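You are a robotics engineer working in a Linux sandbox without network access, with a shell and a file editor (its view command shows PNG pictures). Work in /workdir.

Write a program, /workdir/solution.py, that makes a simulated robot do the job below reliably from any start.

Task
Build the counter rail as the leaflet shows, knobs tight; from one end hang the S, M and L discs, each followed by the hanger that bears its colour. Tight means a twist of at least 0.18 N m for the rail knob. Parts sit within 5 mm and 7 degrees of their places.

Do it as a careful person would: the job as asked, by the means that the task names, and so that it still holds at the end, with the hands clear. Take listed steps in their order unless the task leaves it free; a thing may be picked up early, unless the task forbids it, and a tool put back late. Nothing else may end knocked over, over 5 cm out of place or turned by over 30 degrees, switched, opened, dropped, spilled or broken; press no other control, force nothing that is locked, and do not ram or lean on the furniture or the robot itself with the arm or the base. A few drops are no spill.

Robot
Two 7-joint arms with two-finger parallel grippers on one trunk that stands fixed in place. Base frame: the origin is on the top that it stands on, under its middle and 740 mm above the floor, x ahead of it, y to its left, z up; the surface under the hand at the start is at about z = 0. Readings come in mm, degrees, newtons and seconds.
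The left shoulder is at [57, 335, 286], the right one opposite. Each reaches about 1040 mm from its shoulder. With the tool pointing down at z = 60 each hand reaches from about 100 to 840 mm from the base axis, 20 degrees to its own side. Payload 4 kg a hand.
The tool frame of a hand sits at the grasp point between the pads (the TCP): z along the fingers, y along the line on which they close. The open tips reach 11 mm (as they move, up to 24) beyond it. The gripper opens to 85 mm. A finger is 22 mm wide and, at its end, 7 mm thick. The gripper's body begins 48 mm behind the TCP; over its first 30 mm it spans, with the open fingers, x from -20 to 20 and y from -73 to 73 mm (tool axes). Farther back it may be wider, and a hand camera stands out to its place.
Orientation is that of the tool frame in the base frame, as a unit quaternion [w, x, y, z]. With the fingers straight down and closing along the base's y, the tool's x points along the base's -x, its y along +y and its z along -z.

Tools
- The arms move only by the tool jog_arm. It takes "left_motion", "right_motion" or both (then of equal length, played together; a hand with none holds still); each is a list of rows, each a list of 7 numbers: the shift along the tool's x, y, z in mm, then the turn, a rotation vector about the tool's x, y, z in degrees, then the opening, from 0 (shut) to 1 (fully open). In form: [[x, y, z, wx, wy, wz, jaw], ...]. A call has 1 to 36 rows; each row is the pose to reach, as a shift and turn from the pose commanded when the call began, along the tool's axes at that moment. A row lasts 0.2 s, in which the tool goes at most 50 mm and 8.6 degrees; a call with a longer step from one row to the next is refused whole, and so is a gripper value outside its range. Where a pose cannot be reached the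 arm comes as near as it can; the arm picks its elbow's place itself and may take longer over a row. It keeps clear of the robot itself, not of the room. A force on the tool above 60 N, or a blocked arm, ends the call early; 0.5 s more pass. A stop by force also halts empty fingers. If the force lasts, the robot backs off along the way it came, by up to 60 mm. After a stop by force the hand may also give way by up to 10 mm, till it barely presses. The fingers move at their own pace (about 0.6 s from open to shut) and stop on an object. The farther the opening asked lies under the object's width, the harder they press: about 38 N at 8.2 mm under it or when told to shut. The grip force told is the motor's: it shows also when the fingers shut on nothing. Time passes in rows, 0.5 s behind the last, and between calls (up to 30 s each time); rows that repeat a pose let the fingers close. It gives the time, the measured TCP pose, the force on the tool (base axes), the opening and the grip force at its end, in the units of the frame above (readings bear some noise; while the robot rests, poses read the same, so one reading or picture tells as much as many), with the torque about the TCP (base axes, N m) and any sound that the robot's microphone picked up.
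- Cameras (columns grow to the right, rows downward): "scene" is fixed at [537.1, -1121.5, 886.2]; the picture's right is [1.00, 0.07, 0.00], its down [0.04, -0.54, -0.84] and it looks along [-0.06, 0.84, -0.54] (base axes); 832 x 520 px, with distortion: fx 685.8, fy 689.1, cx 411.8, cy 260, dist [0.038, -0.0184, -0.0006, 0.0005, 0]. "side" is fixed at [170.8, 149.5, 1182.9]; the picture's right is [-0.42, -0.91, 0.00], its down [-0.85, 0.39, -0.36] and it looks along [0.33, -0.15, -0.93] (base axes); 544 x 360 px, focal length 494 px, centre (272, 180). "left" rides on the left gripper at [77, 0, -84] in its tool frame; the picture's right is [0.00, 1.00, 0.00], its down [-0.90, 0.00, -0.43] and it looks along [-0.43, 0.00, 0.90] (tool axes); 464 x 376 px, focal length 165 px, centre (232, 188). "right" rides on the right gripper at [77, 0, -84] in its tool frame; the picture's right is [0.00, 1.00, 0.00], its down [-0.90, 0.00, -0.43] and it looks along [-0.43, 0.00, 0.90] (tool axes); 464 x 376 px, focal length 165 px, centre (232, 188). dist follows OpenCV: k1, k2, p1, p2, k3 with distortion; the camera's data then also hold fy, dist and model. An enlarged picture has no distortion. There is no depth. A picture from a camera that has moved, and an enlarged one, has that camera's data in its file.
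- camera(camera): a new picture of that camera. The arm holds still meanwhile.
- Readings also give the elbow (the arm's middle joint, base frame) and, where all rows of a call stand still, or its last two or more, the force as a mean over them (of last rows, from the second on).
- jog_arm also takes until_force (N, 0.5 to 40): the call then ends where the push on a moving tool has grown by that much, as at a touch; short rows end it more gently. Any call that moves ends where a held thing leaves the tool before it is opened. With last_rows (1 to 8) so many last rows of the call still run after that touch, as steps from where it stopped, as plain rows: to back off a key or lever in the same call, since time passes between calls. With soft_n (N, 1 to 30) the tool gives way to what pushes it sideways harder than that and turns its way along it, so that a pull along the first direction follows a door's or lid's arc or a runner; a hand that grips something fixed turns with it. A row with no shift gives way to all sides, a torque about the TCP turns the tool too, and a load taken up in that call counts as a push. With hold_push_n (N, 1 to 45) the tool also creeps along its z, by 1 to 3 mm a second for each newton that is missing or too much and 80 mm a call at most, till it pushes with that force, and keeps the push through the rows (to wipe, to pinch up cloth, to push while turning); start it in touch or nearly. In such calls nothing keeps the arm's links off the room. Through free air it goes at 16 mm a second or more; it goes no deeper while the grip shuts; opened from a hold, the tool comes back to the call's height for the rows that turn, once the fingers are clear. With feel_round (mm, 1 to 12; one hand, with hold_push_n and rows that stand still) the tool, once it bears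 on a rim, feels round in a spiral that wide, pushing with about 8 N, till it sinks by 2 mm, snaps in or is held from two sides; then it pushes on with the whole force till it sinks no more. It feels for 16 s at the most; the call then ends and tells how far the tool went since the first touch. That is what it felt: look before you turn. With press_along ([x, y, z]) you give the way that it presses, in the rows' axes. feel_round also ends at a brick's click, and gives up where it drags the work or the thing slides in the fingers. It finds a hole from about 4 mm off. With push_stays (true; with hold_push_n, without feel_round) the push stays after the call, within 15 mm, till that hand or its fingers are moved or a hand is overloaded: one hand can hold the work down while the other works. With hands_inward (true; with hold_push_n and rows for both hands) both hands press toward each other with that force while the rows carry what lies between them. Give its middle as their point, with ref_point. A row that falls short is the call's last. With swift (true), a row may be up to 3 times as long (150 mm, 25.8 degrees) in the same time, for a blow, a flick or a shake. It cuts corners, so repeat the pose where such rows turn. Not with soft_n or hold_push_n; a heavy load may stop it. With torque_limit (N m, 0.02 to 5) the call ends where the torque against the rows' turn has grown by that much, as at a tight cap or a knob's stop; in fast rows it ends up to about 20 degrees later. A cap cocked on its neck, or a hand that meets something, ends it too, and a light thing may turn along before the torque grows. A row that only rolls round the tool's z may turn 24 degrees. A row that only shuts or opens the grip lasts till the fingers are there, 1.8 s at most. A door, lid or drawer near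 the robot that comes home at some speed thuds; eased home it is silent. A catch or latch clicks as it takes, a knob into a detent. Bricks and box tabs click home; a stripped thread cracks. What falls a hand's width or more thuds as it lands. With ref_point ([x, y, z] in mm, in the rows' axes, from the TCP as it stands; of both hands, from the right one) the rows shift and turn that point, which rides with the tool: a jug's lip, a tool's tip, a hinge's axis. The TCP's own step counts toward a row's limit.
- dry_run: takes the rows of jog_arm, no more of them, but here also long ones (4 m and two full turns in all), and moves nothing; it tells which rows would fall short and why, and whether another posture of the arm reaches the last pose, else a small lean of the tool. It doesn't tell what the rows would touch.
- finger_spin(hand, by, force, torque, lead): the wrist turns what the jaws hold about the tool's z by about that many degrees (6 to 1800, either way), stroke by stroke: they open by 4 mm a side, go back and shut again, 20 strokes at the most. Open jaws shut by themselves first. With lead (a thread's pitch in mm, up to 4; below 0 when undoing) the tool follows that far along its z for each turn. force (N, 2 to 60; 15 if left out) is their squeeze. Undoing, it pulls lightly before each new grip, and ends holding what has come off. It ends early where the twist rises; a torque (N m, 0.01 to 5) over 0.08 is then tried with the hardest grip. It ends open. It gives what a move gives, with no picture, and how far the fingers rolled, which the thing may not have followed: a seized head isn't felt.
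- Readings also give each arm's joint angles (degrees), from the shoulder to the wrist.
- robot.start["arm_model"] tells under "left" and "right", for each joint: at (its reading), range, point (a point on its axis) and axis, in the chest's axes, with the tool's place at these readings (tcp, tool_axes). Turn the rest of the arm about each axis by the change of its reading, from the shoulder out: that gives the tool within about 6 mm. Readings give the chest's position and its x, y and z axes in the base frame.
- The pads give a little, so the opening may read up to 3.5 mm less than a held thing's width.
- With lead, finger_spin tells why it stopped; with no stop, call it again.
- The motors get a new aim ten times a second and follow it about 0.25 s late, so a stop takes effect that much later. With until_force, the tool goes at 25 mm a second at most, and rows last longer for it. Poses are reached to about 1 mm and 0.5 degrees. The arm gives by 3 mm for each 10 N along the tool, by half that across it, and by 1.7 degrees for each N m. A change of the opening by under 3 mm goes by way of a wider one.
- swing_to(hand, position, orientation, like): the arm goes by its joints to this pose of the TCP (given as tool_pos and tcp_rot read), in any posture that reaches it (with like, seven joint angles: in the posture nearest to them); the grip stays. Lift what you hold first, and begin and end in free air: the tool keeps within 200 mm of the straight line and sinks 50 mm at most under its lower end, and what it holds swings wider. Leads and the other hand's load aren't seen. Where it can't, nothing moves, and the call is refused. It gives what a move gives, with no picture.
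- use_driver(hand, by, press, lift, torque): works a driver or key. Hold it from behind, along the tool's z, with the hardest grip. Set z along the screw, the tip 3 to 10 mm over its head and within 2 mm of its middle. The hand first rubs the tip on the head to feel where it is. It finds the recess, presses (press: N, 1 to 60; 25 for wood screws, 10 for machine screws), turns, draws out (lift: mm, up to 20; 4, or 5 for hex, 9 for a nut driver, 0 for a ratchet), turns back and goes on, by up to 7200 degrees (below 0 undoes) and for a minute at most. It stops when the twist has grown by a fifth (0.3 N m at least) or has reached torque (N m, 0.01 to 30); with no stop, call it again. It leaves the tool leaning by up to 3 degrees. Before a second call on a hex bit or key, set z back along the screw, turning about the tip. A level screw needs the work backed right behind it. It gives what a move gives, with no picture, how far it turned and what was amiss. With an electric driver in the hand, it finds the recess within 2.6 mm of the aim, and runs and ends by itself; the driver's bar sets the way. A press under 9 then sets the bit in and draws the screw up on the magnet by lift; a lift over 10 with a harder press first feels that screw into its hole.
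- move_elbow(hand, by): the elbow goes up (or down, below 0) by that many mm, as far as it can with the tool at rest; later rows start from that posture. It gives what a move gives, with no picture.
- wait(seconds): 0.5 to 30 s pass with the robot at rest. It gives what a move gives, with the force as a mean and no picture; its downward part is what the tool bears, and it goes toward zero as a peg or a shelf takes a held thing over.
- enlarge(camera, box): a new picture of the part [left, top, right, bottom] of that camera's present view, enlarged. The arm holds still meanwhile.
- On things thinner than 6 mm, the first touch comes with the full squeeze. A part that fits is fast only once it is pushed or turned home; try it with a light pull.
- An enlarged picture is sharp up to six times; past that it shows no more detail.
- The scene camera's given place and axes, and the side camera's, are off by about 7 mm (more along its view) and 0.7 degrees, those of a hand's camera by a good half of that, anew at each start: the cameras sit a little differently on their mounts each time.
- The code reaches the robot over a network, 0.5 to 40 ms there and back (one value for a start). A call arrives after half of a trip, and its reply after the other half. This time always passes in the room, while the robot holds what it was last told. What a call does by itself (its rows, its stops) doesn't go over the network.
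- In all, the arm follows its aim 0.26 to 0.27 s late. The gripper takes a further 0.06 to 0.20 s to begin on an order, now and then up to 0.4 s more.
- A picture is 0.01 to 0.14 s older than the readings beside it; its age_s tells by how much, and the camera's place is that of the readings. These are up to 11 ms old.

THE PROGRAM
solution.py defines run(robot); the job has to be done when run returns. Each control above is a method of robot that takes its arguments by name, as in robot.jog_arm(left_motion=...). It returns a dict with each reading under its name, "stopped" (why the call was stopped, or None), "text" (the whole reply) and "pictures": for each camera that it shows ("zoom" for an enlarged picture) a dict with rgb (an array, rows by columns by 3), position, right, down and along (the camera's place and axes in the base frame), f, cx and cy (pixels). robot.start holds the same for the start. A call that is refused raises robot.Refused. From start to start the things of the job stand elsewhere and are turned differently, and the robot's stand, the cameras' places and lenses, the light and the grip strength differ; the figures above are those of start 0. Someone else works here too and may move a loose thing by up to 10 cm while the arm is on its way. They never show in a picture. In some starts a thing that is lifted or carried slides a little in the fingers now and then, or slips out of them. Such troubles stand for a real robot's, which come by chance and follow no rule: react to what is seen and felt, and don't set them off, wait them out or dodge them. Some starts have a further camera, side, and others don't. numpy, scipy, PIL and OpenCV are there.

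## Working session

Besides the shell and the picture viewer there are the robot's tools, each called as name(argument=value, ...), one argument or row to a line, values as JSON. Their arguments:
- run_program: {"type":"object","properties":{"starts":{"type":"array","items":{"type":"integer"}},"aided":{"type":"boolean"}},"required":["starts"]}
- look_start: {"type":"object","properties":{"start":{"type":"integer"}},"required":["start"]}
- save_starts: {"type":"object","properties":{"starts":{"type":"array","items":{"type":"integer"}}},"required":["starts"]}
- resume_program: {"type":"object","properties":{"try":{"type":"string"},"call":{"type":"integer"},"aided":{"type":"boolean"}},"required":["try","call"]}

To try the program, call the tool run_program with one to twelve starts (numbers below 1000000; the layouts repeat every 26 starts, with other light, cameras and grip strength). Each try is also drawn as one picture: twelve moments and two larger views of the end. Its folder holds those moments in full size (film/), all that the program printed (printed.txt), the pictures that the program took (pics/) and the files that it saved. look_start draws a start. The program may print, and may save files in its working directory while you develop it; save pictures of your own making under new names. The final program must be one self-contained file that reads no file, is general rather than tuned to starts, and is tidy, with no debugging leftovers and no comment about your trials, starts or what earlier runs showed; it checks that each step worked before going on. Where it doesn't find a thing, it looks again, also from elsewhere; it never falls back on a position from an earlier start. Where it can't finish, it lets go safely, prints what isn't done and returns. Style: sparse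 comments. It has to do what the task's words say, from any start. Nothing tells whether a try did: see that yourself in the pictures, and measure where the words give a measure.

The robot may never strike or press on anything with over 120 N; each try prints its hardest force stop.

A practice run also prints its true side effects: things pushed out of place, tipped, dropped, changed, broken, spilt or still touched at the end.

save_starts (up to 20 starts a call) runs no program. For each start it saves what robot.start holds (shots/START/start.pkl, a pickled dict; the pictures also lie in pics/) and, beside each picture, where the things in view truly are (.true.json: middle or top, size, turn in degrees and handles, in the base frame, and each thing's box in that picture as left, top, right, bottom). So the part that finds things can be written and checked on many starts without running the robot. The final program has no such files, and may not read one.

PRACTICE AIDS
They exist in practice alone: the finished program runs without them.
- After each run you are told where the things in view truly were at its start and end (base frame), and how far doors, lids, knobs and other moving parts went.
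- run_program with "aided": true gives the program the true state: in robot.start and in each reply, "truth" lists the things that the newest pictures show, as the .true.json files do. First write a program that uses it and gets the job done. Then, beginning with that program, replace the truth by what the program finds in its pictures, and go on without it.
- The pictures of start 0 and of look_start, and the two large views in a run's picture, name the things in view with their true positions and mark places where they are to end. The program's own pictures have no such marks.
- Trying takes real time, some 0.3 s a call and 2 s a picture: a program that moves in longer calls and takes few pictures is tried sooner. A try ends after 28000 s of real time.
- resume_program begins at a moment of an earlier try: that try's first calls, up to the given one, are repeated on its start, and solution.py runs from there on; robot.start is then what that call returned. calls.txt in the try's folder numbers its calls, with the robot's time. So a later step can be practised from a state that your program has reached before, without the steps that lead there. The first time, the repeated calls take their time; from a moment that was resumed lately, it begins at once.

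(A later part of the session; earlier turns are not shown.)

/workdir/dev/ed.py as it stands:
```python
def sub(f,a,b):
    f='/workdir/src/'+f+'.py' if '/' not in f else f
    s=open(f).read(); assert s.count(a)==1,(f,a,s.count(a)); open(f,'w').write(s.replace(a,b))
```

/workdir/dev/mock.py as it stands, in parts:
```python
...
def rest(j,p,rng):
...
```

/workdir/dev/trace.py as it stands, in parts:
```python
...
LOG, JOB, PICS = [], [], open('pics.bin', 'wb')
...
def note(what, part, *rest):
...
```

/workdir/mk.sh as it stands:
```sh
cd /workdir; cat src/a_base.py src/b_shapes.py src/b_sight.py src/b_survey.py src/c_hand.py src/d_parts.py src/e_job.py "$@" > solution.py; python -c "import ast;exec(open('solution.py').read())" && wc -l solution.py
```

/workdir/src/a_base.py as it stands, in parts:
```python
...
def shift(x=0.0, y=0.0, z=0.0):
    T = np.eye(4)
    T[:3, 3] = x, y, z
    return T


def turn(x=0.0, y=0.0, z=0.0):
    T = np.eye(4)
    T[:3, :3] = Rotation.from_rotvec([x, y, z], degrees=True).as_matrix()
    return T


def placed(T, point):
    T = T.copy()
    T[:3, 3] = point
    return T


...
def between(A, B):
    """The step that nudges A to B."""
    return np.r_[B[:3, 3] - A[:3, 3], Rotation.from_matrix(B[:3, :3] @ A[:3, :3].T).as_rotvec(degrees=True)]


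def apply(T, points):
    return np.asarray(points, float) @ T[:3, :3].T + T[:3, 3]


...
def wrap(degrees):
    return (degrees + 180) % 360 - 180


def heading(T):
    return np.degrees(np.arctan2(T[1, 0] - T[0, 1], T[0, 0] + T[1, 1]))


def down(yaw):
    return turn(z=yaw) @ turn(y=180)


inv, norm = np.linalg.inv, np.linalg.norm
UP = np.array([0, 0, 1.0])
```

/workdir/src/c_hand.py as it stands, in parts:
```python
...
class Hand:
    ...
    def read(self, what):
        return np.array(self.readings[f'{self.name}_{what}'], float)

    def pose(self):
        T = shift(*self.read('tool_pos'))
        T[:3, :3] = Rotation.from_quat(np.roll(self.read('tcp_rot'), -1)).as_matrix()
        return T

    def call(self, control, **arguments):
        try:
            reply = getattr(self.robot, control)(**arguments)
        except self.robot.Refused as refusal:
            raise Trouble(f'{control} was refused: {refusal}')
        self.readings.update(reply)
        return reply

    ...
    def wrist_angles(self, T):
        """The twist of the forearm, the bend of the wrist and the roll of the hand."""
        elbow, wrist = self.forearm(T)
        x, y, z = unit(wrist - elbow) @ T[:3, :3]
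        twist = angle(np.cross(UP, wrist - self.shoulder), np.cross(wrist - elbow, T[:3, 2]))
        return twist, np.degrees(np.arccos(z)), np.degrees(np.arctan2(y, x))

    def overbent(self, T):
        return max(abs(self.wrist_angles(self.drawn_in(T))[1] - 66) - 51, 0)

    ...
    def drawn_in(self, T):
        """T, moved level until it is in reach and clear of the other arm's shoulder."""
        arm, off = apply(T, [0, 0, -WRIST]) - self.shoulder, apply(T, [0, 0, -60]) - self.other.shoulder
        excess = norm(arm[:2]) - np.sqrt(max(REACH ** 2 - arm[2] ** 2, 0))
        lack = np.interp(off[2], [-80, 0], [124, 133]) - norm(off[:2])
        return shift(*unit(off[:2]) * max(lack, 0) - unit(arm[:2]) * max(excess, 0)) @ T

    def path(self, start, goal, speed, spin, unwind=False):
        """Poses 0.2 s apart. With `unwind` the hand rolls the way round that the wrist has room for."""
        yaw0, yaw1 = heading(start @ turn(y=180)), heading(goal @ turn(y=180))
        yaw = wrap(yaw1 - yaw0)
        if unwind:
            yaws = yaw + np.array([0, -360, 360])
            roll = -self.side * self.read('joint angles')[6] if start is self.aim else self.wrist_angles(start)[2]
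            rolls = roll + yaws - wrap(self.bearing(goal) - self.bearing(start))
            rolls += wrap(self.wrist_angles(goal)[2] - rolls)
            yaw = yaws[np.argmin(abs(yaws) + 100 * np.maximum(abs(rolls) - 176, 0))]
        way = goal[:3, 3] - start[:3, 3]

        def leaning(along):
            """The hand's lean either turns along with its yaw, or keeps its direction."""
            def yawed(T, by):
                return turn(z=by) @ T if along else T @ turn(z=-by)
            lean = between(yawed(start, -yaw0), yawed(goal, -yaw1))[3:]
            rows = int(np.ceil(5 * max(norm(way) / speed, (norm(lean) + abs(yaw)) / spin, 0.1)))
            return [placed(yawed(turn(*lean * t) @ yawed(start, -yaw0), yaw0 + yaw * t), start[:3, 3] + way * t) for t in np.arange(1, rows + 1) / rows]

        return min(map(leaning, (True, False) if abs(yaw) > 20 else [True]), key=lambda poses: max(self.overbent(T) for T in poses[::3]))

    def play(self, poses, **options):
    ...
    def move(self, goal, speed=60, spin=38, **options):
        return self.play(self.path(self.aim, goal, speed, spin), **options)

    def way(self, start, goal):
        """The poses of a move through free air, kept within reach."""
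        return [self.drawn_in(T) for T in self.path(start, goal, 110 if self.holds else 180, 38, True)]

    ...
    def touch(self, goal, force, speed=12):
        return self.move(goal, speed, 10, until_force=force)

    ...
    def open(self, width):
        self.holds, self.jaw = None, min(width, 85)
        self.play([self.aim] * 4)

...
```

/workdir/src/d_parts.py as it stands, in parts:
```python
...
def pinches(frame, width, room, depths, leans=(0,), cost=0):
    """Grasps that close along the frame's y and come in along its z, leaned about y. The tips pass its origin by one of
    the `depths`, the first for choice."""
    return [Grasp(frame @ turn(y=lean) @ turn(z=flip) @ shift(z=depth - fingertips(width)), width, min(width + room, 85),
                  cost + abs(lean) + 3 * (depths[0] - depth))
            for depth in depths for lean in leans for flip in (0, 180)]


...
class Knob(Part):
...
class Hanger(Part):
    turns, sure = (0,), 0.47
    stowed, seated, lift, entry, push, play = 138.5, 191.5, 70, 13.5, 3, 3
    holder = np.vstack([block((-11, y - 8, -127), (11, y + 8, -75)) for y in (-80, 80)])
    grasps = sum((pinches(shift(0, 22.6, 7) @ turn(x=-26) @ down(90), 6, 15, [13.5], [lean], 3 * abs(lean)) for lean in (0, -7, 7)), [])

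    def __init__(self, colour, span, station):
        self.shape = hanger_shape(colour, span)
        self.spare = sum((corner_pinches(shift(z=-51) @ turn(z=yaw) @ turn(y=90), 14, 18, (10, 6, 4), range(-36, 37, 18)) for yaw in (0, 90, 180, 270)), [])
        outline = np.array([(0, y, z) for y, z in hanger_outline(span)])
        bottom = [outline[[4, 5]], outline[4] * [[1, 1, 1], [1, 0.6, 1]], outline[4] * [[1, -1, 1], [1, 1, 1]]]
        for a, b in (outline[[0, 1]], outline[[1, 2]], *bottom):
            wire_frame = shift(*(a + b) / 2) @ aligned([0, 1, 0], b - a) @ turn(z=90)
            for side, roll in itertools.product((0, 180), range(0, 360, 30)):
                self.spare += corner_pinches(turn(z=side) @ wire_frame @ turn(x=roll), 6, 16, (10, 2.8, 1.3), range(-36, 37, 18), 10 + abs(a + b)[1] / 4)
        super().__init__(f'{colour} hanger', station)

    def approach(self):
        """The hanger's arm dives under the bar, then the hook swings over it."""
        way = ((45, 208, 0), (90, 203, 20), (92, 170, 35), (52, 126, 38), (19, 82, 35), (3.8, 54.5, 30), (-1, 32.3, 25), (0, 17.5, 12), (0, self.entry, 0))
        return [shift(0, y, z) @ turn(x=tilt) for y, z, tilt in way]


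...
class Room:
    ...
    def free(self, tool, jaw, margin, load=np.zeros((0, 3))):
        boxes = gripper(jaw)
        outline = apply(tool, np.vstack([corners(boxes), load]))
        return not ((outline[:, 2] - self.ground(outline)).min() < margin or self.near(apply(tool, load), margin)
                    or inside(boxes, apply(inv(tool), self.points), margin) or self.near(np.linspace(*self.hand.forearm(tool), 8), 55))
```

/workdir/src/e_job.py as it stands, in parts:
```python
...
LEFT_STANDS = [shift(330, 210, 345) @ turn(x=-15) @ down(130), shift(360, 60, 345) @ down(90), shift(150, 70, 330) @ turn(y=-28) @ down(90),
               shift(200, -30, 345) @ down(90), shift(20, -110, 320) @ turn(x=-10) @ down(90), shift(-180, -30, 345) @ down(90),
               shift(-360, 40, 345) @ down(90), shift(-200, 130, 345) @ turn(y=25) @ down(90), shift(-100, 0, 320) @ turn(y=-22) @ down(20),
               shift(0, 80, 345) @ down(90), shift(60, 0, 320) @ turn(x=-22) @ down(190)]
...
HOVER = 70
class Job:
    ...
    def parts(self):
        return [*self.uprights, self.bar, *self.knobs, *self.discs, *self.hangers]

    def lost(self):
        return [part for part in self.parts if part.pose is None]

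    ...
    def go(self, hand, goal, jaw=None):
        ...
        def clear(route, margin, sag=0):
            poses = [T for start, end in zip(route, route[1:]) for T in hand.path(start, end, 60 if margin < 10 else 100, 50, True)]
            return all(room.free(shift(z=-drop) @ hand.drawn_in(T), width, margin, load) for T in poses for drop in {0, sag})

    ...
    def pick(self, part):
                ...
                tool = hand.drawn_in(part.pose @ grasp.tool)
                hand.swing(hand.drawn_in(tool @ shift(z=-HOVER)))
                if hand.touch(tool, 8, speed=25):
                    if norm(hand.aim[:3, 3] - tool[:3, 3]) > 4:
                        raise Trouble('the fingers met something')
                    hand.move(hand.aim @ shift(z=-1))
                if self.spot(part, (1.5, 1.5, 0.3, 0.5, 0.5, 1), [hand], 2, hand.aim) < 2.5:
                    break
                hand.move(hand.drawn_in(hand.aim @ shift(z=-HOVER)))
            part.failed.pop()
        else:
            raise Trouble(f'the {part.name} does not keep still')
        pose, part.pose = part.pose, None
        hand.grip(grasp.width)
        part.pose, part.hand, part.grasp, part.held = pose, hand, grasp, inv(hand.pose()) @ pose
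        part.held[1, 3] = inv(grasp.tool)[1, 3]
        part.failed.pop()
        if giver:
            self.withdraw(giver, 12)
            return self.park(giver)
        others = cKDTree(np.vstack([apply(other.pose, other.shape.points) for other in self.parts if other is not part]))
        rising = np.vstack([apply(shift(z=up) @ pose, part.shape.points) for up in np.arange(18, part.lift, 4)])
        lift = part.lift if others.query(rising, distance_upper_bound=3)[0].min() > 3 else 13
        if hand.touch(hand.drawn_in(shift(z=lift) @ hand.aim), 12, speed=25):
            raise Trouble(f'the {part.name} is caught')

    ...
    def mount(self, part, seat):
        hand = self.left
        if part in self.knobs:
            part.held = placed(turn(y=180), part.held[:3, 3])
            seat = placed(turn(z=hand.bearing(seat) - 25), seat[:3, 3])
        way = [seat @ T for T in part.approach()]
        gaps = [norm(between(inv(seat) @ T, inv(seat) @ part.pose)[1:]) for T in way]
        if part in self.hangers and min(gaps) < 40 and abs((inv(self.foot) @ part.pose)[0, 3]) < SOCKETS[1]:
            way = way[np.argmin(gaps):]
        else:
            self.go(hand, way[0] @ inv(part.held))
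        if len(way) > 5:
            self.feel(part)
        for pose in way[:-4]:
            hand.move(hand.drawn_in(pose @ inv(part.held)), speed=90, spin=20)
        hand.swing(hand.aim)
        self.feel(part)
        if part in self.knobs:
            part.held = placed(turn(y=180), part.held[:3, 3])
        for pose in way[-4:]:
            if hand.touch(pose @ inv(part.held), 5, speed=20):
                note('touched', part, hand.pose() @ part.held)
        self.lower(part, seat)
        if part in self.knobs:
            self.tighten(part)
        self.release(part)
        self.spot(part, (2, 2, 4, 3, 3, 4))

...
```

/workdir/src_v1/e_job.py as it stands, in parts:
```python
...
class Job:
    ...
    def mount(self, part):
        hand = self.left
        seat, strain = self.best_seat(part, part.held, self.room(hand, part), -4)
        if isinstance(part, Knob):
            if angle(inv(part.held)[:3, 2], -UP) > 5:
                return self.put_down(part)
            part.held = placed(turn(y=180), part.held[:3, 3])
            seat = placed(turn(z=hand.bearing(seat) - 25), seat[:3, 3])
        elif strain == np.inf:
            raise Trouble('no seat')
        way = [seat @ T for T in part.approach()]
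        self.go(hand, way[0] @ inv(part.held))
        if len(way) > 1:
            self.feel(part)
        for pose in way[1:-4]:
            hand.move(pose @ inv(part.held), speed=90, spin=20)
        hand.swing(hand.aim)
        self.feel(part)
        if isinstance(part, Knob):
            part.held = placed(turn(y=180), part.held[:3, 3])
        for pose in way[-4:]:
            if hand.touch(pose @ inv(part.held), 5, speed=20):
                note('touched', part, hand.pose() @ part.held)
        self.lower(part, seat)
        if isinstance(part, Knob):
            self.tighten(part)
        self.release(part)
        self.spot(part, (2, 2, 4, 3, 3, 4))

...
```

```bash
cd /workdir; cat > /tmp/e1.py <<'EOF'
exec(open('/workdir/dev/ed.py').read())
sub('c_hand',"np.interp(off[2], [-80, 0], [124, 133])","np.interp(off[2], [-80, -45, 0], [124, 131, 136])")
sub('c_hand','''        """Poses 0.2 s apart. With `unwind`''','''        """Poses 0.2 s apart, kept within reach. With `unwind`''')
sub('c_hand','''            return [placed(yawed(turn(*lean * t) @ yawed(start, -yaw0), yaw0 + yaw * t), start[:3, 3] + way * t) for t in np.arange(1, rows + 1) / rows]
''','''            return [self.drawn_in(placed(yawed(turn(*lean * t) @ yawed(start, -yaw0), yaw0 + yaw * t), start[:3, 3] + way * t))
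                    for t in np.arange(1, rows + 1) / rows]
''')
sub('c_hand','''        return min(map(leaning, (True, False) if abs(yaw) > 20 else [True]), key=lambda poses: max(self.overbent(T) for T in poses[::3]))
''','''        return leaning(True) if abs(yaw) < 20 else min(map(leaning, (True, False)), key=lambda poses: max(map(self.overbent, poses[::3])))
''')
sub('c_hand',"self.wrist_angles(self.drawn_in(T))[1] - 66","self.wrist_angles(T)[1] - 66")
sub('c_hand','''        yaw0, yaw1 = heading(start @ turn(y=180)), heading(goal @ turn(y=180))
''','''        goal = self.drawn_in(goal)
        yaw0, yaw1 = heading(start @ turn(y=180)), heading(goal @ turn(y=180))
''')
sub('c_hand','''        """The poses of a move through free air, kept within reach."""
        return [self.drawn_in(T) for T in self.path(start, goal, 110 if self.holds else 180, 38, True)]''','''        """The poses of a move through free air."""
        return self.path(start, goal, 110 if self.holds else 180, 38, True)''')
sub('e_job',"room.free(shift(z=-drop) @ hand.drawn_in(T), width","room.free(shift(z=-drop) @ T, width")
sub('e_job',"                hand.move(hand.drawn_in(hand.aim @ shift(z=-HOVER)))\n            part.failed.pop()","                hand.move(hand.aim @ shift(z=-HOVER))\n            part.failed.pop()")
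sub('e_job',"hand.touch(hand.drawn_in(shift(z=lift) @ hand.aim), 12, speed=25)","hand.touch(shift(z=lift) @ hand.aim, 12, speed=25)")
sub('e_job',"        hand.move(hand.drawn_in(hand.aim @ shift(z=-HOVER)))\n        hand.rest()","        hand.move(hand.aim @ shift(z=-HOVER))\n        hand.rest()")
sub('e_job',"hand.move(hand.drawn_in(pose @ inv(part.held)), speed=90, spin=20)","hand.move(pose @ inv(part.held), speed=90, spin=20)")
sub('d_parts',"pinches(shift(0, 22.6, 7) @ turn(x=-26) @ down(90), 6, 15, [13.5]","pinches(shift(0, 24.6, 7) @ turn(x=-26) @ down(90), 6, 22, [13.5]")
sub('d_parts',"(-1, 32.3, 25), (0, 17.5, 12), (0, self.entry, 0))","(-0.5, 32.3, 25), (1, 17.5, 12), (1, self.entry, 0))")
EOF
python /tmp/e1.py; cat > dev/drop2.py <<'EOF'

import random
ARM = {'rows': None, 'todo': None}
_play = Hand.play
def __play(self, poses, **options):
    if ARM['rows'] is not None and self.holds:
        if ARM['rows'] < len(poses):
            n, ARM['rows'] = ARM['rows'], None
            if n > 12: _play(self, poses[:n - 12], **options); poses, n = poses[n - 12:], 12
            rows = [[*between(np.eye(4), inv(self.aim) @ T).tolist(), (0 if k < n else (self.holds + 6) / 85)] for k, T in enumerate((poses + poses[-1:] * 4)[:n + 4])]
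            self.call('jog_arm', **{f'{self.name}_motion': rows}); self.aim = poses[:n + 4][-1]
            print(f"{self.readings['t']:6.0f} FORCED DROP at", between(np.eye(4), inv(JOB[0].foot) @ poses[n])[:3])
            poses = poses[n + 4:][:10] + [self.aim] * 5 * (len(poses) < n + 9)
        else:
            ARM['rows'] -= len(poses)
    return _play(self, poses, **options)
Hand.play = __play
_go = Job.go
def __go(self, hand, goal, jaw=None):
    part = next((p for p in self.parts if p.hand is hand), None)
    if ARM['todo'] is None and self.hangers:
        ARM['rng'] = random.Random(str(self.left.posture) + str(self.right.posture) + SALT); ARM['todo'] = [self.parts[k] for k in WHICH(ARM['rng'])]
    if part and part in ARM['todo'] and (part not in self.knobs or goal[2, 3] > 150):
        ARM['todo'].remove(part); ARM['rows'] = min(ARM['rng'].randint(0, 32), ARM['rng'].randint(0, 40))
    try: _go(self, hand, goal, jaw)
    finally:
        if ARM['rows'] is not None and self.hangers and part: ARM['rows'] = 0; hand.rest()
Job.go = __go
def tighten(self, knob): self.tight.add(knob)
Job.tighten = tighten; Knob.seated = 234.5
_in_place, _adv2, COUNT = Job.in_place, Job.advance, collections.Counter()
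def in_place(self, part): return (part in SKIPPED or self.parts.index(part) > LAST and bool(self.hangers) and IN_BUILD()) or _in_place(self, part)
def IN_BUILD():
    import sys
    f = sys._getframe(2)
    return f.f_code.co_name == 'build' or f.f_back.f_code.co_name == 'build' and f.f_code.co_name == '<genexpr>'
SKIPPED = set()
Job.in_place = in_place
def adv(self, part):
    COUNT[part] += 1
    if COUNT[part] > 9:
        print('GAVE UP', part.name)
        if part in self.discs + self.hangers + self.knobs and not part.hand:
            for p in self.lost() + [part]:
                SKIPPED.add(p); p.pose = shift(z=-900) if p.pose is None else p.pose
            return
        raise RuntimeError
    _adv2(self, part)
Job.advance = adv
_res = Job.resurvey
def res(self, stands=LEFT_STANDS):
    if stands is LEFT_STANDS:
        n = len(LOG)
        try: _res(self)
        finally:
            seen = {}
            for e in LOG[n:]:
                for t in e['truth'] or []: seen[t['name'], tuple(np.round(np.array(t['centre']) / 15))] = t
            for t in seen.values():
                if any(k in t['name'] for k in ('knob', 'disc', 'upright', 'bar', 'hanger')) and not (t['tilt'] < 5 and any(p.pose is not None and norm((p.pose[:3, 3] - t['centre'])[:2]) < 6 for p in self.parts)):
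                    note('TRUTH', None, t['name'], apply(inv(self.foot), t['centre']), 'yaw', wrap(t['yaw'] - 45.), 'tilt', t['tilt'], n)
Job.resurvey = res
EOF
cat > dev/cfg.py <<'EOF'

SALT, LAST = 'a', 2
def WHICH(rng): return [0, 1, 2]
EOF
sh mk.sh dev/trace.py dev/cfg.py dev/drop2.py; timeout 300 python dev/mock.py nom | cut -c1-200 | awk '{printf "%s | ", $0} END {print ""}'
```

```text
1556 solution.py
0 first upright ok l16/0 0.3s 17 [] | 0 second upright ok l16/0 0.4s 15 [] | 0 bar ok l8/0 0.3s 15 [] | 0 first knob ok l28/8 put8/68 l28/0 1.9s 29 [] | 0 second knob ok l28/16 put16/68 l28/0 1.8s 34 [] | 0 yellow disc ok l4/6 0.5s 23 [] | 0 green disc ok l4/0 0.3s 18 [] | 0 red disc ok l4/0 0.4s 17 [] | 0 yellow hanger ok l6/26 0.7s 25 [] | 0 green hanger ok l6/26 0.8s 26 [] | 0 red hanger ok l6/26 0.8s 26 [] | 1 first upright ok l16/0 0.6s 17 [] | 1 second upright ok l16/0 0.6s 15 [] | 1 bar ok l8/0 0.6s 15 [] | 1 first knob ok l28/8 put8/68 l28/0 2.3s 27 [] | 1 second knob ok l28/16 put16/68 l28/0 2.4s 31 [] | 1 yellow disc ok l4/0 0.6s 23 [] | 1 green disc ok l4/0 0.5s 18 [] | 1 red disc ok l4/0 0.5s 17 [] | 1 yellow hanger ok l6/26 0.8s 26 [] | 1 green hanger ok l6/26 1.1s 26 [] | 1 red hanger ok l6/26 0.9s 26 [] | 
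```

run_program(
  starts=[26,27,28,29,30,31,32,37,38,46],
  aided=true,
)

```text
start 26: the program ran to its end; ended at 1412 s after 1065 calls; force stops 0; side effects: none; picture: runs/030_start26/film.png
truly, at the start (base frame, mm): rail upright middle [629.0, 290.0, 117.0], turned 45.0 degrees; rail upright middle [693.0, 353.0, 117.0], turned 45.0 degrees; notched bar middle [580.0, -57.0, 29.0], turned 45.0 degrees; yellow size disc middle [774.0, 293.0, 48.0], turned 45.0 degrees; small child hanger middle [266.0, -215.0, 86.0], turned 45.0 degrees; green size disc middle [697.0, 216.0, 48.0], turned 45.0 degrees; medium child hanger middle [227.0, -254.0, 86.0], turned 45.0 degrees; red size disc middle [735.0, 254.0, 48.0], turned 45.0 degrees; large child hanger middle [304.0, -176.0, 86.0], turned 45.0 degrees; rail knob middle [774.0, 145.0, 25.0], turned 45.0 degrees; rail knob middle [838.0, 208.0, 25.0], turned 45.0 degrees; rail foot middle [488.0, 35.0, 26.0], turned 45.0 degrees; rail board middle [502.0, 21.0, 32.0], turned 45.0 degrees; white sample box right front ear middle [512.0, -94.0, -128.0], turned to -0.0 degrees (shut 90.0, open 0.0)
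truly, at the end (base frame, mm): rail upright middle [353.0, -99.0, 121.0], turned 45.0 degrees; rail upright middle [695.0, 437.0, 106.0], turned 45.0 degrees; notched bar middle [580.0, -57.0, 29.0], turned 45.0 degrees; yellow size disc middle [774.0, 293.0, 48.0], turned 45.0 degrees; small child hanger middle [266.0, -215.0, 86.0], turned 45.0 degrees; green size disc middle [697.0, 216.0, 48.0], turned 45.0 degrees; medium child hanger middle [227.0, -254.0, 86.0], turned 45.0 degrees; red size disc middle [735.0, 254.0, 48.0], turned 45.0 degrees; large child hanger middle [305.0, -176.0, 86.0], turned 45.0 degrees; rail knob middle [774.0, 145.0, 25.0], turned 45.0 degrees; rail knob middle [838.0, 208.0, 25.0], turned 45.0 degrees; tray middle [219.0, -191.0, -124.0], turned 45.0 degrees; rail foot middle [488.0, 35.0, 26.0], turned 45.0 degrees; rail board middle [502.0, 21.0, 32.0], turned 45.0 degrees
truly, parts that move: white sample box right front ear turns from 90 (shut) to 0 (open) degrees: -0 at the start, -0 to -0 on the way, -0 at the end; white sample box right lid wing turns from 90 (shut) to 0 (open) degrees: 0 at the start, 0 to 0 on the way, 0 at the end; white sample box right back ear turns from 90 (shut) to 0 (open) degrees: 0 at the start, 0 to 0 on the way, 0 at the end; white sample box right side turns from 90 (shut) to 0 (open) degrees: 0 at the start, 0 to 0 on the way, 0 at the end

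start 27: the program ran to its end; ended at 834 s after 666 calls; force stops 0; side effects: none; picture: runs/030_start27/film.png
truly, at the start (base frame, mm): rail upright middle [629.0, 290.0, 117.0], turned 45.0 degrees; rail upright middle [693.0, 353.0, 117.0], turned 45.0 degrees; notched bar middle [580.0, -57.0, 29.0], turned 45.0 degrees; yellow size disc middle [774.0, 293.0, 48.0], turned 45.0 degrees; small child hanger middle [266.0, -215.0, 86.0], turned 45.0 degrees; green size disc middle [697.0, 216.0, 48.0], turned 45.0 degrees; medium child hanger middle [227.0, -254.0, 86.0], turned 45.0 degrees; red size disc middle [735.0, 254.0, 48.0], turned 45.0 degrees; large child hanger middle [304.0, -176.0, 86.0], turned 45.0 degrees; rail knob middle [774.0, 145.0, 25.0], turned 45.0 degrees; rail knob middle [838.0, 208.0, 25.0], turned 45.0 degrees
truly, at the end (base frame, mm): rail upright middle [353.0, -99.0, 121.0], turned 45.0 degrees; rail upright middle [622.0, 169.0, 121.0], turned -45.0 degrees; notched bar middle [488.0, 36.0, 205.0], turned 45.0 degrees; yellow size disc middle [774.0, 293.0, 48.0], turned 45.0 degrees; small child hanger middle [266.0, -215.0, 86.0], turned 45.0 degrees; green size disc middle [697.0, 216.0, 48.0], turned 45.0 degrees; medium child hanger middle [227.0, -254.0, 86.0], turned 45.0 degrees; red size disc middle [735.0, 254.0, 48.0], turned 45.0 degrees; large child hanger middle [305.0, -176.0, 86.0], turned 45.0 degrees; rail knob middle [774.0, 145.0, 25.0], turned 45.0 degrees; rail knob middle [838.0, 208.0, 25.0], turned 45.0 degrees; rail leaflet middle [289.0, 234.0, 133.0], turned 43.0 degrees; rail foot middle [488.0, 35.0, 26.0], turned 45.0 degrees

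start 28: the program ran to its end; ended at 529 s after 413 calls; force stops 0; side effects: none; picture: runs/030_start28/film.png
truly, at the start (base frame, mm): rail upright middle [629.0, 290.0, 117.0], turned 45.0 degrees; rail upright middle [693.0, 353.0, 117.0], turned 45.0 degrees; notched bar middle [580.0, -57.0, 29.0], turned 45.0 degrees; yellow size disc middle [774.0, 293.0, 48.0], turned 45.0 degrees; small child hanger middle [266.0, -215.0, 86.0], turned 45.0 degrees; green size disc middle [697.0, 216.0, 48.0], turned 45.0 degrees; medium child hanger middle [227.0, -254.0, 86.0], turned 45.0 degrees; red size disc middle [735.0, 254.0, 48.0], turned 45.0 degrees; large child hanger middle [304.0, -176.0, 86.0], turned 45.0 degrees; rail knob middle [774.0, 145.0, 25.0], turned 45.0 degrees; rail knob middle [838.0, 208.0, 25.0], turned 45.0 degrees; rail foot middle [488.0, 35.0, 26.0], turned 45.0 degrees; rail board middle [502.0, 21.0, 32.0], turned 45.0 degrees
truly, at the end (base frame, mm): rail upright middle [353.0, -99.0, 121.0], turned 45.0 degrees; rail upright middle [622.0, 169.0, 121.0], turned -45.0 degrees; notched bar middle [487.0, 35.0, 205.0], turned 45.0 degrees; yellow size disc middle [774.0, 293.0, 48.0], turned 45.0 degrees; small child hanger middle [266.0, -215.0, 86.0], turned 45.0 degrees; green size disc middle [697.0, 216.0, 48.0], turned 45.0 degrees; medium child hanger middle [227.0, -254.0, 86.0], turned 45.0 degrees; red size disc middle [735.0, 254.0, 48.0], turned 45.0 degrees; large child hanger middle [305.0, -176.0, 86.0], turned 45.0 degrees; rail knob middle [774.0, 145.0, 25.0], turned 45.0 degrees; rail knob middle [838.0, 208.0, 25.0], turned 45.0 degrees; rail leaflet middle [263.0, 213.0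, 133.0], turned 43.0 degrees; rail foot middle [488.0, 35.0, 26.0], turned 45.0 degrees

start 29: the program ran to its end; ended at 888 s after 714 calls; force stops 0; side effects: none; picture: runs/030_start29/film.png
truly, at the start (base frame, mm): rail upright middle [594.0, 254.0, 117.0], turned 45.0 degrees; rail upright middle [658.0, 318.0, 117.0], turned 45.0 degrees; notched bar middle [544.0, -92.0, 29.0], turned 45.0 degrees; yellow size disc middle [739.0, 258.0, 48.0], turned 45.0 degrees; small child hanger middle [230.0, -251.0, 86.0], turned 45.0 degrees; green size disc middle [661.0, 180.0, 48.0], turned 45.0 degrees; medium child hanger middle [191.0, -290.0, 86.0], turned 45.0 degrees; red size disc middle [700.0, 219.0, 48.0], turned 45.0 degrees; large child hanger middle [269.0, -212.0, 86.0], turned 45.0 degrees; rail knob middle [739.0, 109.0, 25.0], turned 45.0 degrees; rail knob middle [803.0, 173.0, 25.0], turned 45.0 degrees; rail foot middle [453.0, 0.0, 26.0], turned 45.0 degrees; rail board middle [467.0, -14.0, 32.0], turned 45.0 degrees
truly, at the end (base frame, mm): rail upright middle [318.0, -134.0, 121.0], turned 45.0 degrees; rail upright middle [587.0, 134.0, 121.0], turned -135.0 degrees; notched bar middle [453.0, -1.0, 205.0], turned 45.0 degrees; yellow size disc middle [739.0, 258.0, 48.0], turned 45.0 degrees; small child hanger middle [230.0, -250.0, 86.0], turned 45.0 degrees; green size disc middle [661.0, 180.0, 48.0], turned 45.0 degrees; medium child hanger middle [191.0, -289.0, 86.0], turned 45.0 degrees; red size disc middle [700.0, 219.0, 48.0], turned 45.0 degrees; large child hanger middle [269.0, -212.0, 86.0], turned 45.0 degrees; rail knob middle [739.0, 109.0, 25.0], turned 45.0 degrees;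 rail knob middle [803.0, 173.0, 25.0], turned 45.0 degrees; rail leaflet middle [240.0, 186.0, 138.0], turned 28.0 degrees; rail foot middle [453.0, 0.0, 26.0], turned 45.0 degrees

start 30: the program ran to its end; ended at 528 s after 424 calls; force stops 0; side effects: none; picture: runs/030_start30/film.png
truly, at the start (base frame, mm): rail upright middle [594.0, 254.0, 117.0], turned 45.0 degrees; rail upright middle [658.0, 318.0, 117.0], turned 45.0 degrees; notched bar middle [544.0, -92.0, 29.0], turned 45.0 degrees; yellow size disc middle [739.0, 258.0, 48.0], turned 45.0 degrees; small child hanger middle [230.0, -251.0, 86.0], turned 45.0 degrees; green size disc middle [661.0, 180.0, 48.0], turned 45.0 degrees; medium child hanger middle [191.0, -290.0, 86.0], turned 45.0 degrees; red size disc middle [700.0, 219.0, 48.0], turned 45.0 degrees; large child hanger middle [269.0, -212.0, 86.0], turned 45.0 degrees; rail knob middle [739.0, 109.0, 25.0], turned 45.0 degrees; rail knob middle [803.0, 173.0, 25.0], turned 45.0 degrees; rail foot middle [453.0, 0.0, 26.0], turned 45.0 degrees; rail board middle [467.0, -14.0, 32.0], turned 45.0 degrees
truly, at the end (base frame, mm): rail upright middle [318.0, -134.0, 121.0], turned 46.0 degrees; rail upright middle [587.0, 134.0, 121.0], turned 45.0 degrees; notched bar middle [453.0, -1.0, 205.0], turned 45.0 degrees; yellow size disc middle [739.0, 258.0, 48.0], turned 45.0 degrees; small child hanger middle [230.0, -250.0, 86.0], turned 45.0 degrees; green size disc middle [661.0, 180.0, 48.0], turned 45.0 degrees; medium child hanger middle [192.0, -289.0, 86.0], turned 45.0 degrees; red size disc middle [700.0, 219.0, 48.0], turned 45.0 degrees; large child hanger middle [269.0, -212.0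, 86.0], turned 45.0 degrees; rail knob middle [739.0, 109.0, 25.0], turned 45.0 degrees; rail knob middle [803.0, 173.0, 25.0], turned 45.0 degrees; rail leaflet middle [218.0, 188.0, 133.0], turned 36.0 degrees; rail foot middle [453.0, 0.0, 26.0], turned 45.0 degrees

start 31: the program ran to its end; ended at 224 s after 166 calls; force stops 0; side effects: rail post0 is still touched; picture: runs/030_start31/film.png
truly, at the start (base frame, mm): rail upright middle [629.0, 290.0, 117.0], turned 45.0 degrees; rail upright middle [693.0, 354.0, 117.0], turned 45.0 degrees; notched bar middle [580.0, -57.0, 29.0], turned 45.0 degrees; yellow size disc middle [774.0, 293.0, 48.0], turned 45.0 degrees; small child hanger middle [266.0, -215.0, 86.0], turned 45.0 degrees; green size disc middle [697.0, 216.0, 48.0], turned 45.0 degrees; medium child hanger middle [227.0, -254.0, 86.0], turned 45.0 degrees; red size disc middle [735.0, 255.0, 48.0], turned 45.0 degrees; large child hanger middle [304.0, -176.0, 86.0], turned 45.0 degrees; rail knob middle [774.0, 145.0, 25.0], turned 45.0 degrees; rail knob middle [838.0, 209.0, 25.0], turned 45.0 degrees; rail foot middle [488.0, 35.0, 26.0], turned 45.0 degrees; rail board middle [502.0, 21.0, 32.0], turned 45.0 degrees
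truly, at the end (base frame, mm): rail upright middle [363.0, -104.0, 369.0], turned 160.0 degrees; rail upright middle [693.0, 354.0, 117.0], turned 45.0 degrees; notched bar middle [580.0, -57.0, 29.0], turned 45.0 degrees; yellow size disc middle [774.0, 293.0, 48.0], turned 45.0 degrees; small child hanger middle [266.0, -215.0, 86.0], turned 45.0 degrees; green size disc middle [696.0, 216.0, 48.0], turned 45.0 degrees; medium child hanger middle [227.0, -254.0, 86.0], turned 45.0 degrees; red size disc middle [735.0, 255.0, 48.0], turned 45.0 degrees; large child hanger middle [305.0, -176.0, 86.0], turned 45.0 degrees; rail knob middle [774.0, 145.0, 25.0], turned 45.0 degrees; rail knob middle [838.0, 209.0, 25.0], turned 45.0 degrees; rail foot middle [488.0, 35.0, 26.0], turned 45.0 degrees; rail leaflet middle [272.0, 181.0, 133.0], turned 40.0 degrees; rail board middle [502.0, 21.0, 32.0], turned 45.0 degrees

start 32: the program ran to its end; ended at 659 s after 503 calls; force stops 0; side effects: none; picture: runs/030_start32/film.png
truly, at the start (base frame, mm): rail upright middle [629.0, 290.0, 117.0], turned 45.0 degrees; rail upright middle [693.0, 353.0, 117.0], turned 45.0 degrees; notched bar middle [580.0, -57.0, 29.0], turned 45.0 degrees; yellow size disc middle [774.0, 293.0, 48.0], turned 45.0 degrees; small child hanger middle [266.0, -215.0, 86.0], turned 45.0 degrees; green size disc middle [697.0, 216.0, 48.0], turned 45.0 degrees; medium child hanger middle [227.0, -254.0, 86.0], turned 45.0 degrees; red size disc middle [735.0, 254.0, 48.0], turned 45.0 degrees; large child hanger middle [304.0, -176.0, 86.0], turned 45.0 degrees; rail knob middle [774.0, 145.0, 25.0], turned 45.0 degrees; rail knob middle [838.0, 208.0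, 25.0], turned 45.0 degrees; rail foot middle [488.0, 35.0, 26.0], turned 45.0 degrees; rail board middle [502.0, 21.0, 32.0], turned 45.0 degrees
truly, at the end (base frame, mm): rail upright middle [354.0, -99.0, 121.0], turned -134.0 degrees; rail upright middle [622.0, 170.0, 121.0], turned -44.0 degrees; notched bar middle [487.0, 36.0, 205.0], turned 45.0 degrees; yellow size disc middle [774.0, 293.0, 48.0], turned 45.0 degrees; small child hanger middle [266.0, -215.0, 86.0], turned 45.0 degrees; green size disc middle [697.0, 216.0, 48.0], turned 45.0 degrees; medium child hanger middle [227.0, -254.0, 86.0], turned 45.0 degrees; red size disc middle [735.0, 254.0, 48.0], turned 45.0 degrees; large child hanger middle [305.0, -176.0, 86.0], turned 45.0 degrees; rail knob middle [774.0, 145.0, 25.0], turned 45.0 degrees; rail knob middle [838.0, 208.0, 25.0], turned 45.0 degrees; rail leaflet middle [215.0, 183.0, 133.0], turned 44.0 degrees

start 37: the program ran to its end; ended at 742 s after 636 calls; force stops 0; side effects: none; picture: runs/030_start37/film.png
truly, at the start (base frame, mm): rail upright middle [594.0, 254.0, 117.0], turned 45.0 degrees; rail upright middle [658.0, 318.0, 117.0], turned 45.0 degrees; notched bar middle [544.0, -92.0, 29.0], turned 45.0 degrees; yellow size disc middle [739.0, 258.0, 48.0], turned 45.0 degrees; small child hanger middle [230.0, -251.0, 86.0], turned 45.0 degrees; green size disc middle [661.0, 180.0, 48.0], turned 45.0 degrees; medium child hanger middle [191.0, -290.0, 86.0], turned 45.0 degrees; red size disc middle [700.0, 219.0, 48.0], turned 45.0 degrees; large child hanger middle [269.0, -212.0, 86.0], turned 45.0 degrees; rail knob middle [739.0, 109.0, 25.0], turned 45.0 degrees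; rail knob middle [803.0, 173.0, 25.0], turned 45.0 degrees; rail foot middle [453.0, 0.0, 26.0], turned 45.0 degrees; rail board middle [467.0, -14.0, 32.0], turned 45.0 degrees; rail leaflet middle [289.0, 245.0, 133.0], turned 41.0 degrees
truly, at the end (base frame, mm): rail upright middle [318.0, -135.0, 121.0], turned -44.0 degrees; rail upright middle [587.0, 134.0, 121.0], turned 46.0 degrees; notched bar middle [452.0, -1.0, 205.0], turned -135.0 degrees; yellow size disc middle [739.0, 258.0, 48.0], turned 45.0 degrees; small child hanger middle [231.0, -250.0, 86.0], turned 45.0 degrees; green size disc middle [661.0, 180.0, 48.0], turned 45.0 degrees; medium child hanger middle [192.0, -289.0, 86.0], turned 45.0 degrees; red size disc middle [700.0, 219.0, 48.0], turned 45.0 degrees; large child hanger middle [269.0, -211.0, 86.0], turned 45.0 degrees; rail knob middle [739.0, 109.0, 25.0], turned 45.0 degrees; rail knob middle [803.0, 173.0, 25.0], turned 45.0 degrees; rail leaflet middle [289.0, 245.0, 133.0], turned 41.0 degrees; rail foot middle [452.0, 0.0, 26.0], turned 45.0 degrees

start 38: the program ran to its end; ended at 648 s after 523 calls; force stops 0; side effects: none; picture: runs/030_start38/film.png
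truly, at the start (base frame, mm): rail upright middle [594.0, 254.0, 117.0], turned 45.0 degrees; rail upright middle [658.0, 318.0, 117.0], turned 45.0 degrees; notched bar middle [544.0, -92.0, 29.0], turned 45.0 degrees; yellow size disc middle [739.0, 258.0, 48.0], turned 45.0 degrees; small child hanger middle [230.0, -251.0, 86.0], turned 45.0 degrees; green size disc middle [661.0, 180.0, 48.0], turned 45.0 degrees; medium child hanger middle [191.0, -290.0, 86.0], turned 45.0 degrees; red size disc middle [700.0, 219.0, 48.0], turned 45.0 degrees; large child hanger middle [269.0, -212.0, 86.0], turned 45.0 degrees; rail knob middle [739.0, 109.0, 25.0], turned 45.0 degrees; rail knob middle [803.0, 173.0, 25.0], turned 45.0 degrees; rail foot middle [453.0, 0.0, 26.0], turned 45.0 degrees; rail board middle [467.0, -14.0, 32.0], turned 45.0 degrees
truly, at the end (base frame, mm): rail upright middle [318.0, -134.0, 121.0], turned 45.0 degrees; rail upright middle [587.0, 134.0, 121.0], turned -45.0 degrees; notched bar middle [453.0, -1.0, 205.0], turned 45.0 degrees; yellow size disc middle [739.0, 258.0, 48.0], turned 45.0 degrees; small child hanger middle [230.0, -250.0, 86.0], turned 45.0 degrees; green size disc middle [661.0, 180.0, 48.0], turned 45.0 degrees; medium child hanger middle [191.0, -289.0, 86.0], turned 45.0 degrees; red size disc middle [700.0, 219.0, 48.0], turned 45.0 degrees; large child hanger middle [269.0, -212.0, 86.0], turned 45.0 degrees; rail knob middle [739.0, 109.0, 25.0], turned 45.0 degrees; rail knob middle [803.0, 173.0, 25.0], turned 45.0 degrees; rail leaflet middle [285.0, 243.0, 133.0], turned 37.0 degrees; rail foot middle [453.0, 0.0, 26.0], turned 45.0 degrees

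start 46: the program ran to its end; ended at 599 s after 478 calls; force stops 0; side effects: none; picture: runs/030_start46/film.png
truly, at the start (base frame, mm): rail upright middle [594.0, 255.0, 117.0], turned 45.0 degrees; rail upright middle [658.0, 318.0, 117.0], turned 45.0 degrees; notched bar middle [544.0, -92.0, 29.0], turned 45.0 degrees; yellow size disc middle [739.0, 258.0, 48.0], turned 45.0 degrees; small child hanger middle [230.0, -251.0, 86.0], turned 45.0 degrees; green size disc middle [661.0, 180.0, 48.0], turned 45.0 degrees; medium child hanger middle [191.0, -289.0, 86.0], turned 45.0 degrees; red size disc middle [700.0, 219.0, 48.0], turned 45.0 degrees; large child hanger middle [269.0, -212.0, 86.0], turned 45.0 degrees; rail knob middle [739.0, 110.0, 25.0], turned 45.0 degrees; rail knob middle [803.0, 173.0, 25.0], turned 45.0 degrees; rail foot middle [453.0, 0.0, 26.0], turned 45.0 degrees; rail board middle [467.0, -14.0, 32.0], turned 45.0 degrees; rail leaflet middle [285.0, 256.0, 133.0], turned 51.0 degrees
truly, at the end (base frame, mm): rail upright middle [318.0, -135.0, 121.0], turned 135.0 degrees; rail upright middle [587.0, 134.0, 121.0], turned 45.0 degrees; notched bar middle [453.0, 0.0, 205.0], turned -135.0 degrees; yellow size disc middle [739.0, 258.0, 48.0], turned 45.0 degrees; small child hanger middle [230.0, -250.0, 86.0], turned 45.0 degrees; green size disc middle [661.0, 180.0, 48.0], turned 45.0 degrees; medium child hanger middle [191.0, -289.0, 86.0], turned 45.0 degrees; red size disc middle [700.0, 219.0, 48.0], turned 45.0 degrees; large child hanger middle [269.0, -212.0, 86.0], turned 45.0 degrees; rail knob middle [739.0, 110.0, 25.0], turned 45.0 degrees; rail knob middle [803.0, 173.0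, 25.0], turned 45.0 degrees; rail leaflet middle [285.0, 256.0, 133.0], turned 51.0 degrees; rail foot middle [453.0, 0.0, 26.0], turned 45.0 degrees
```

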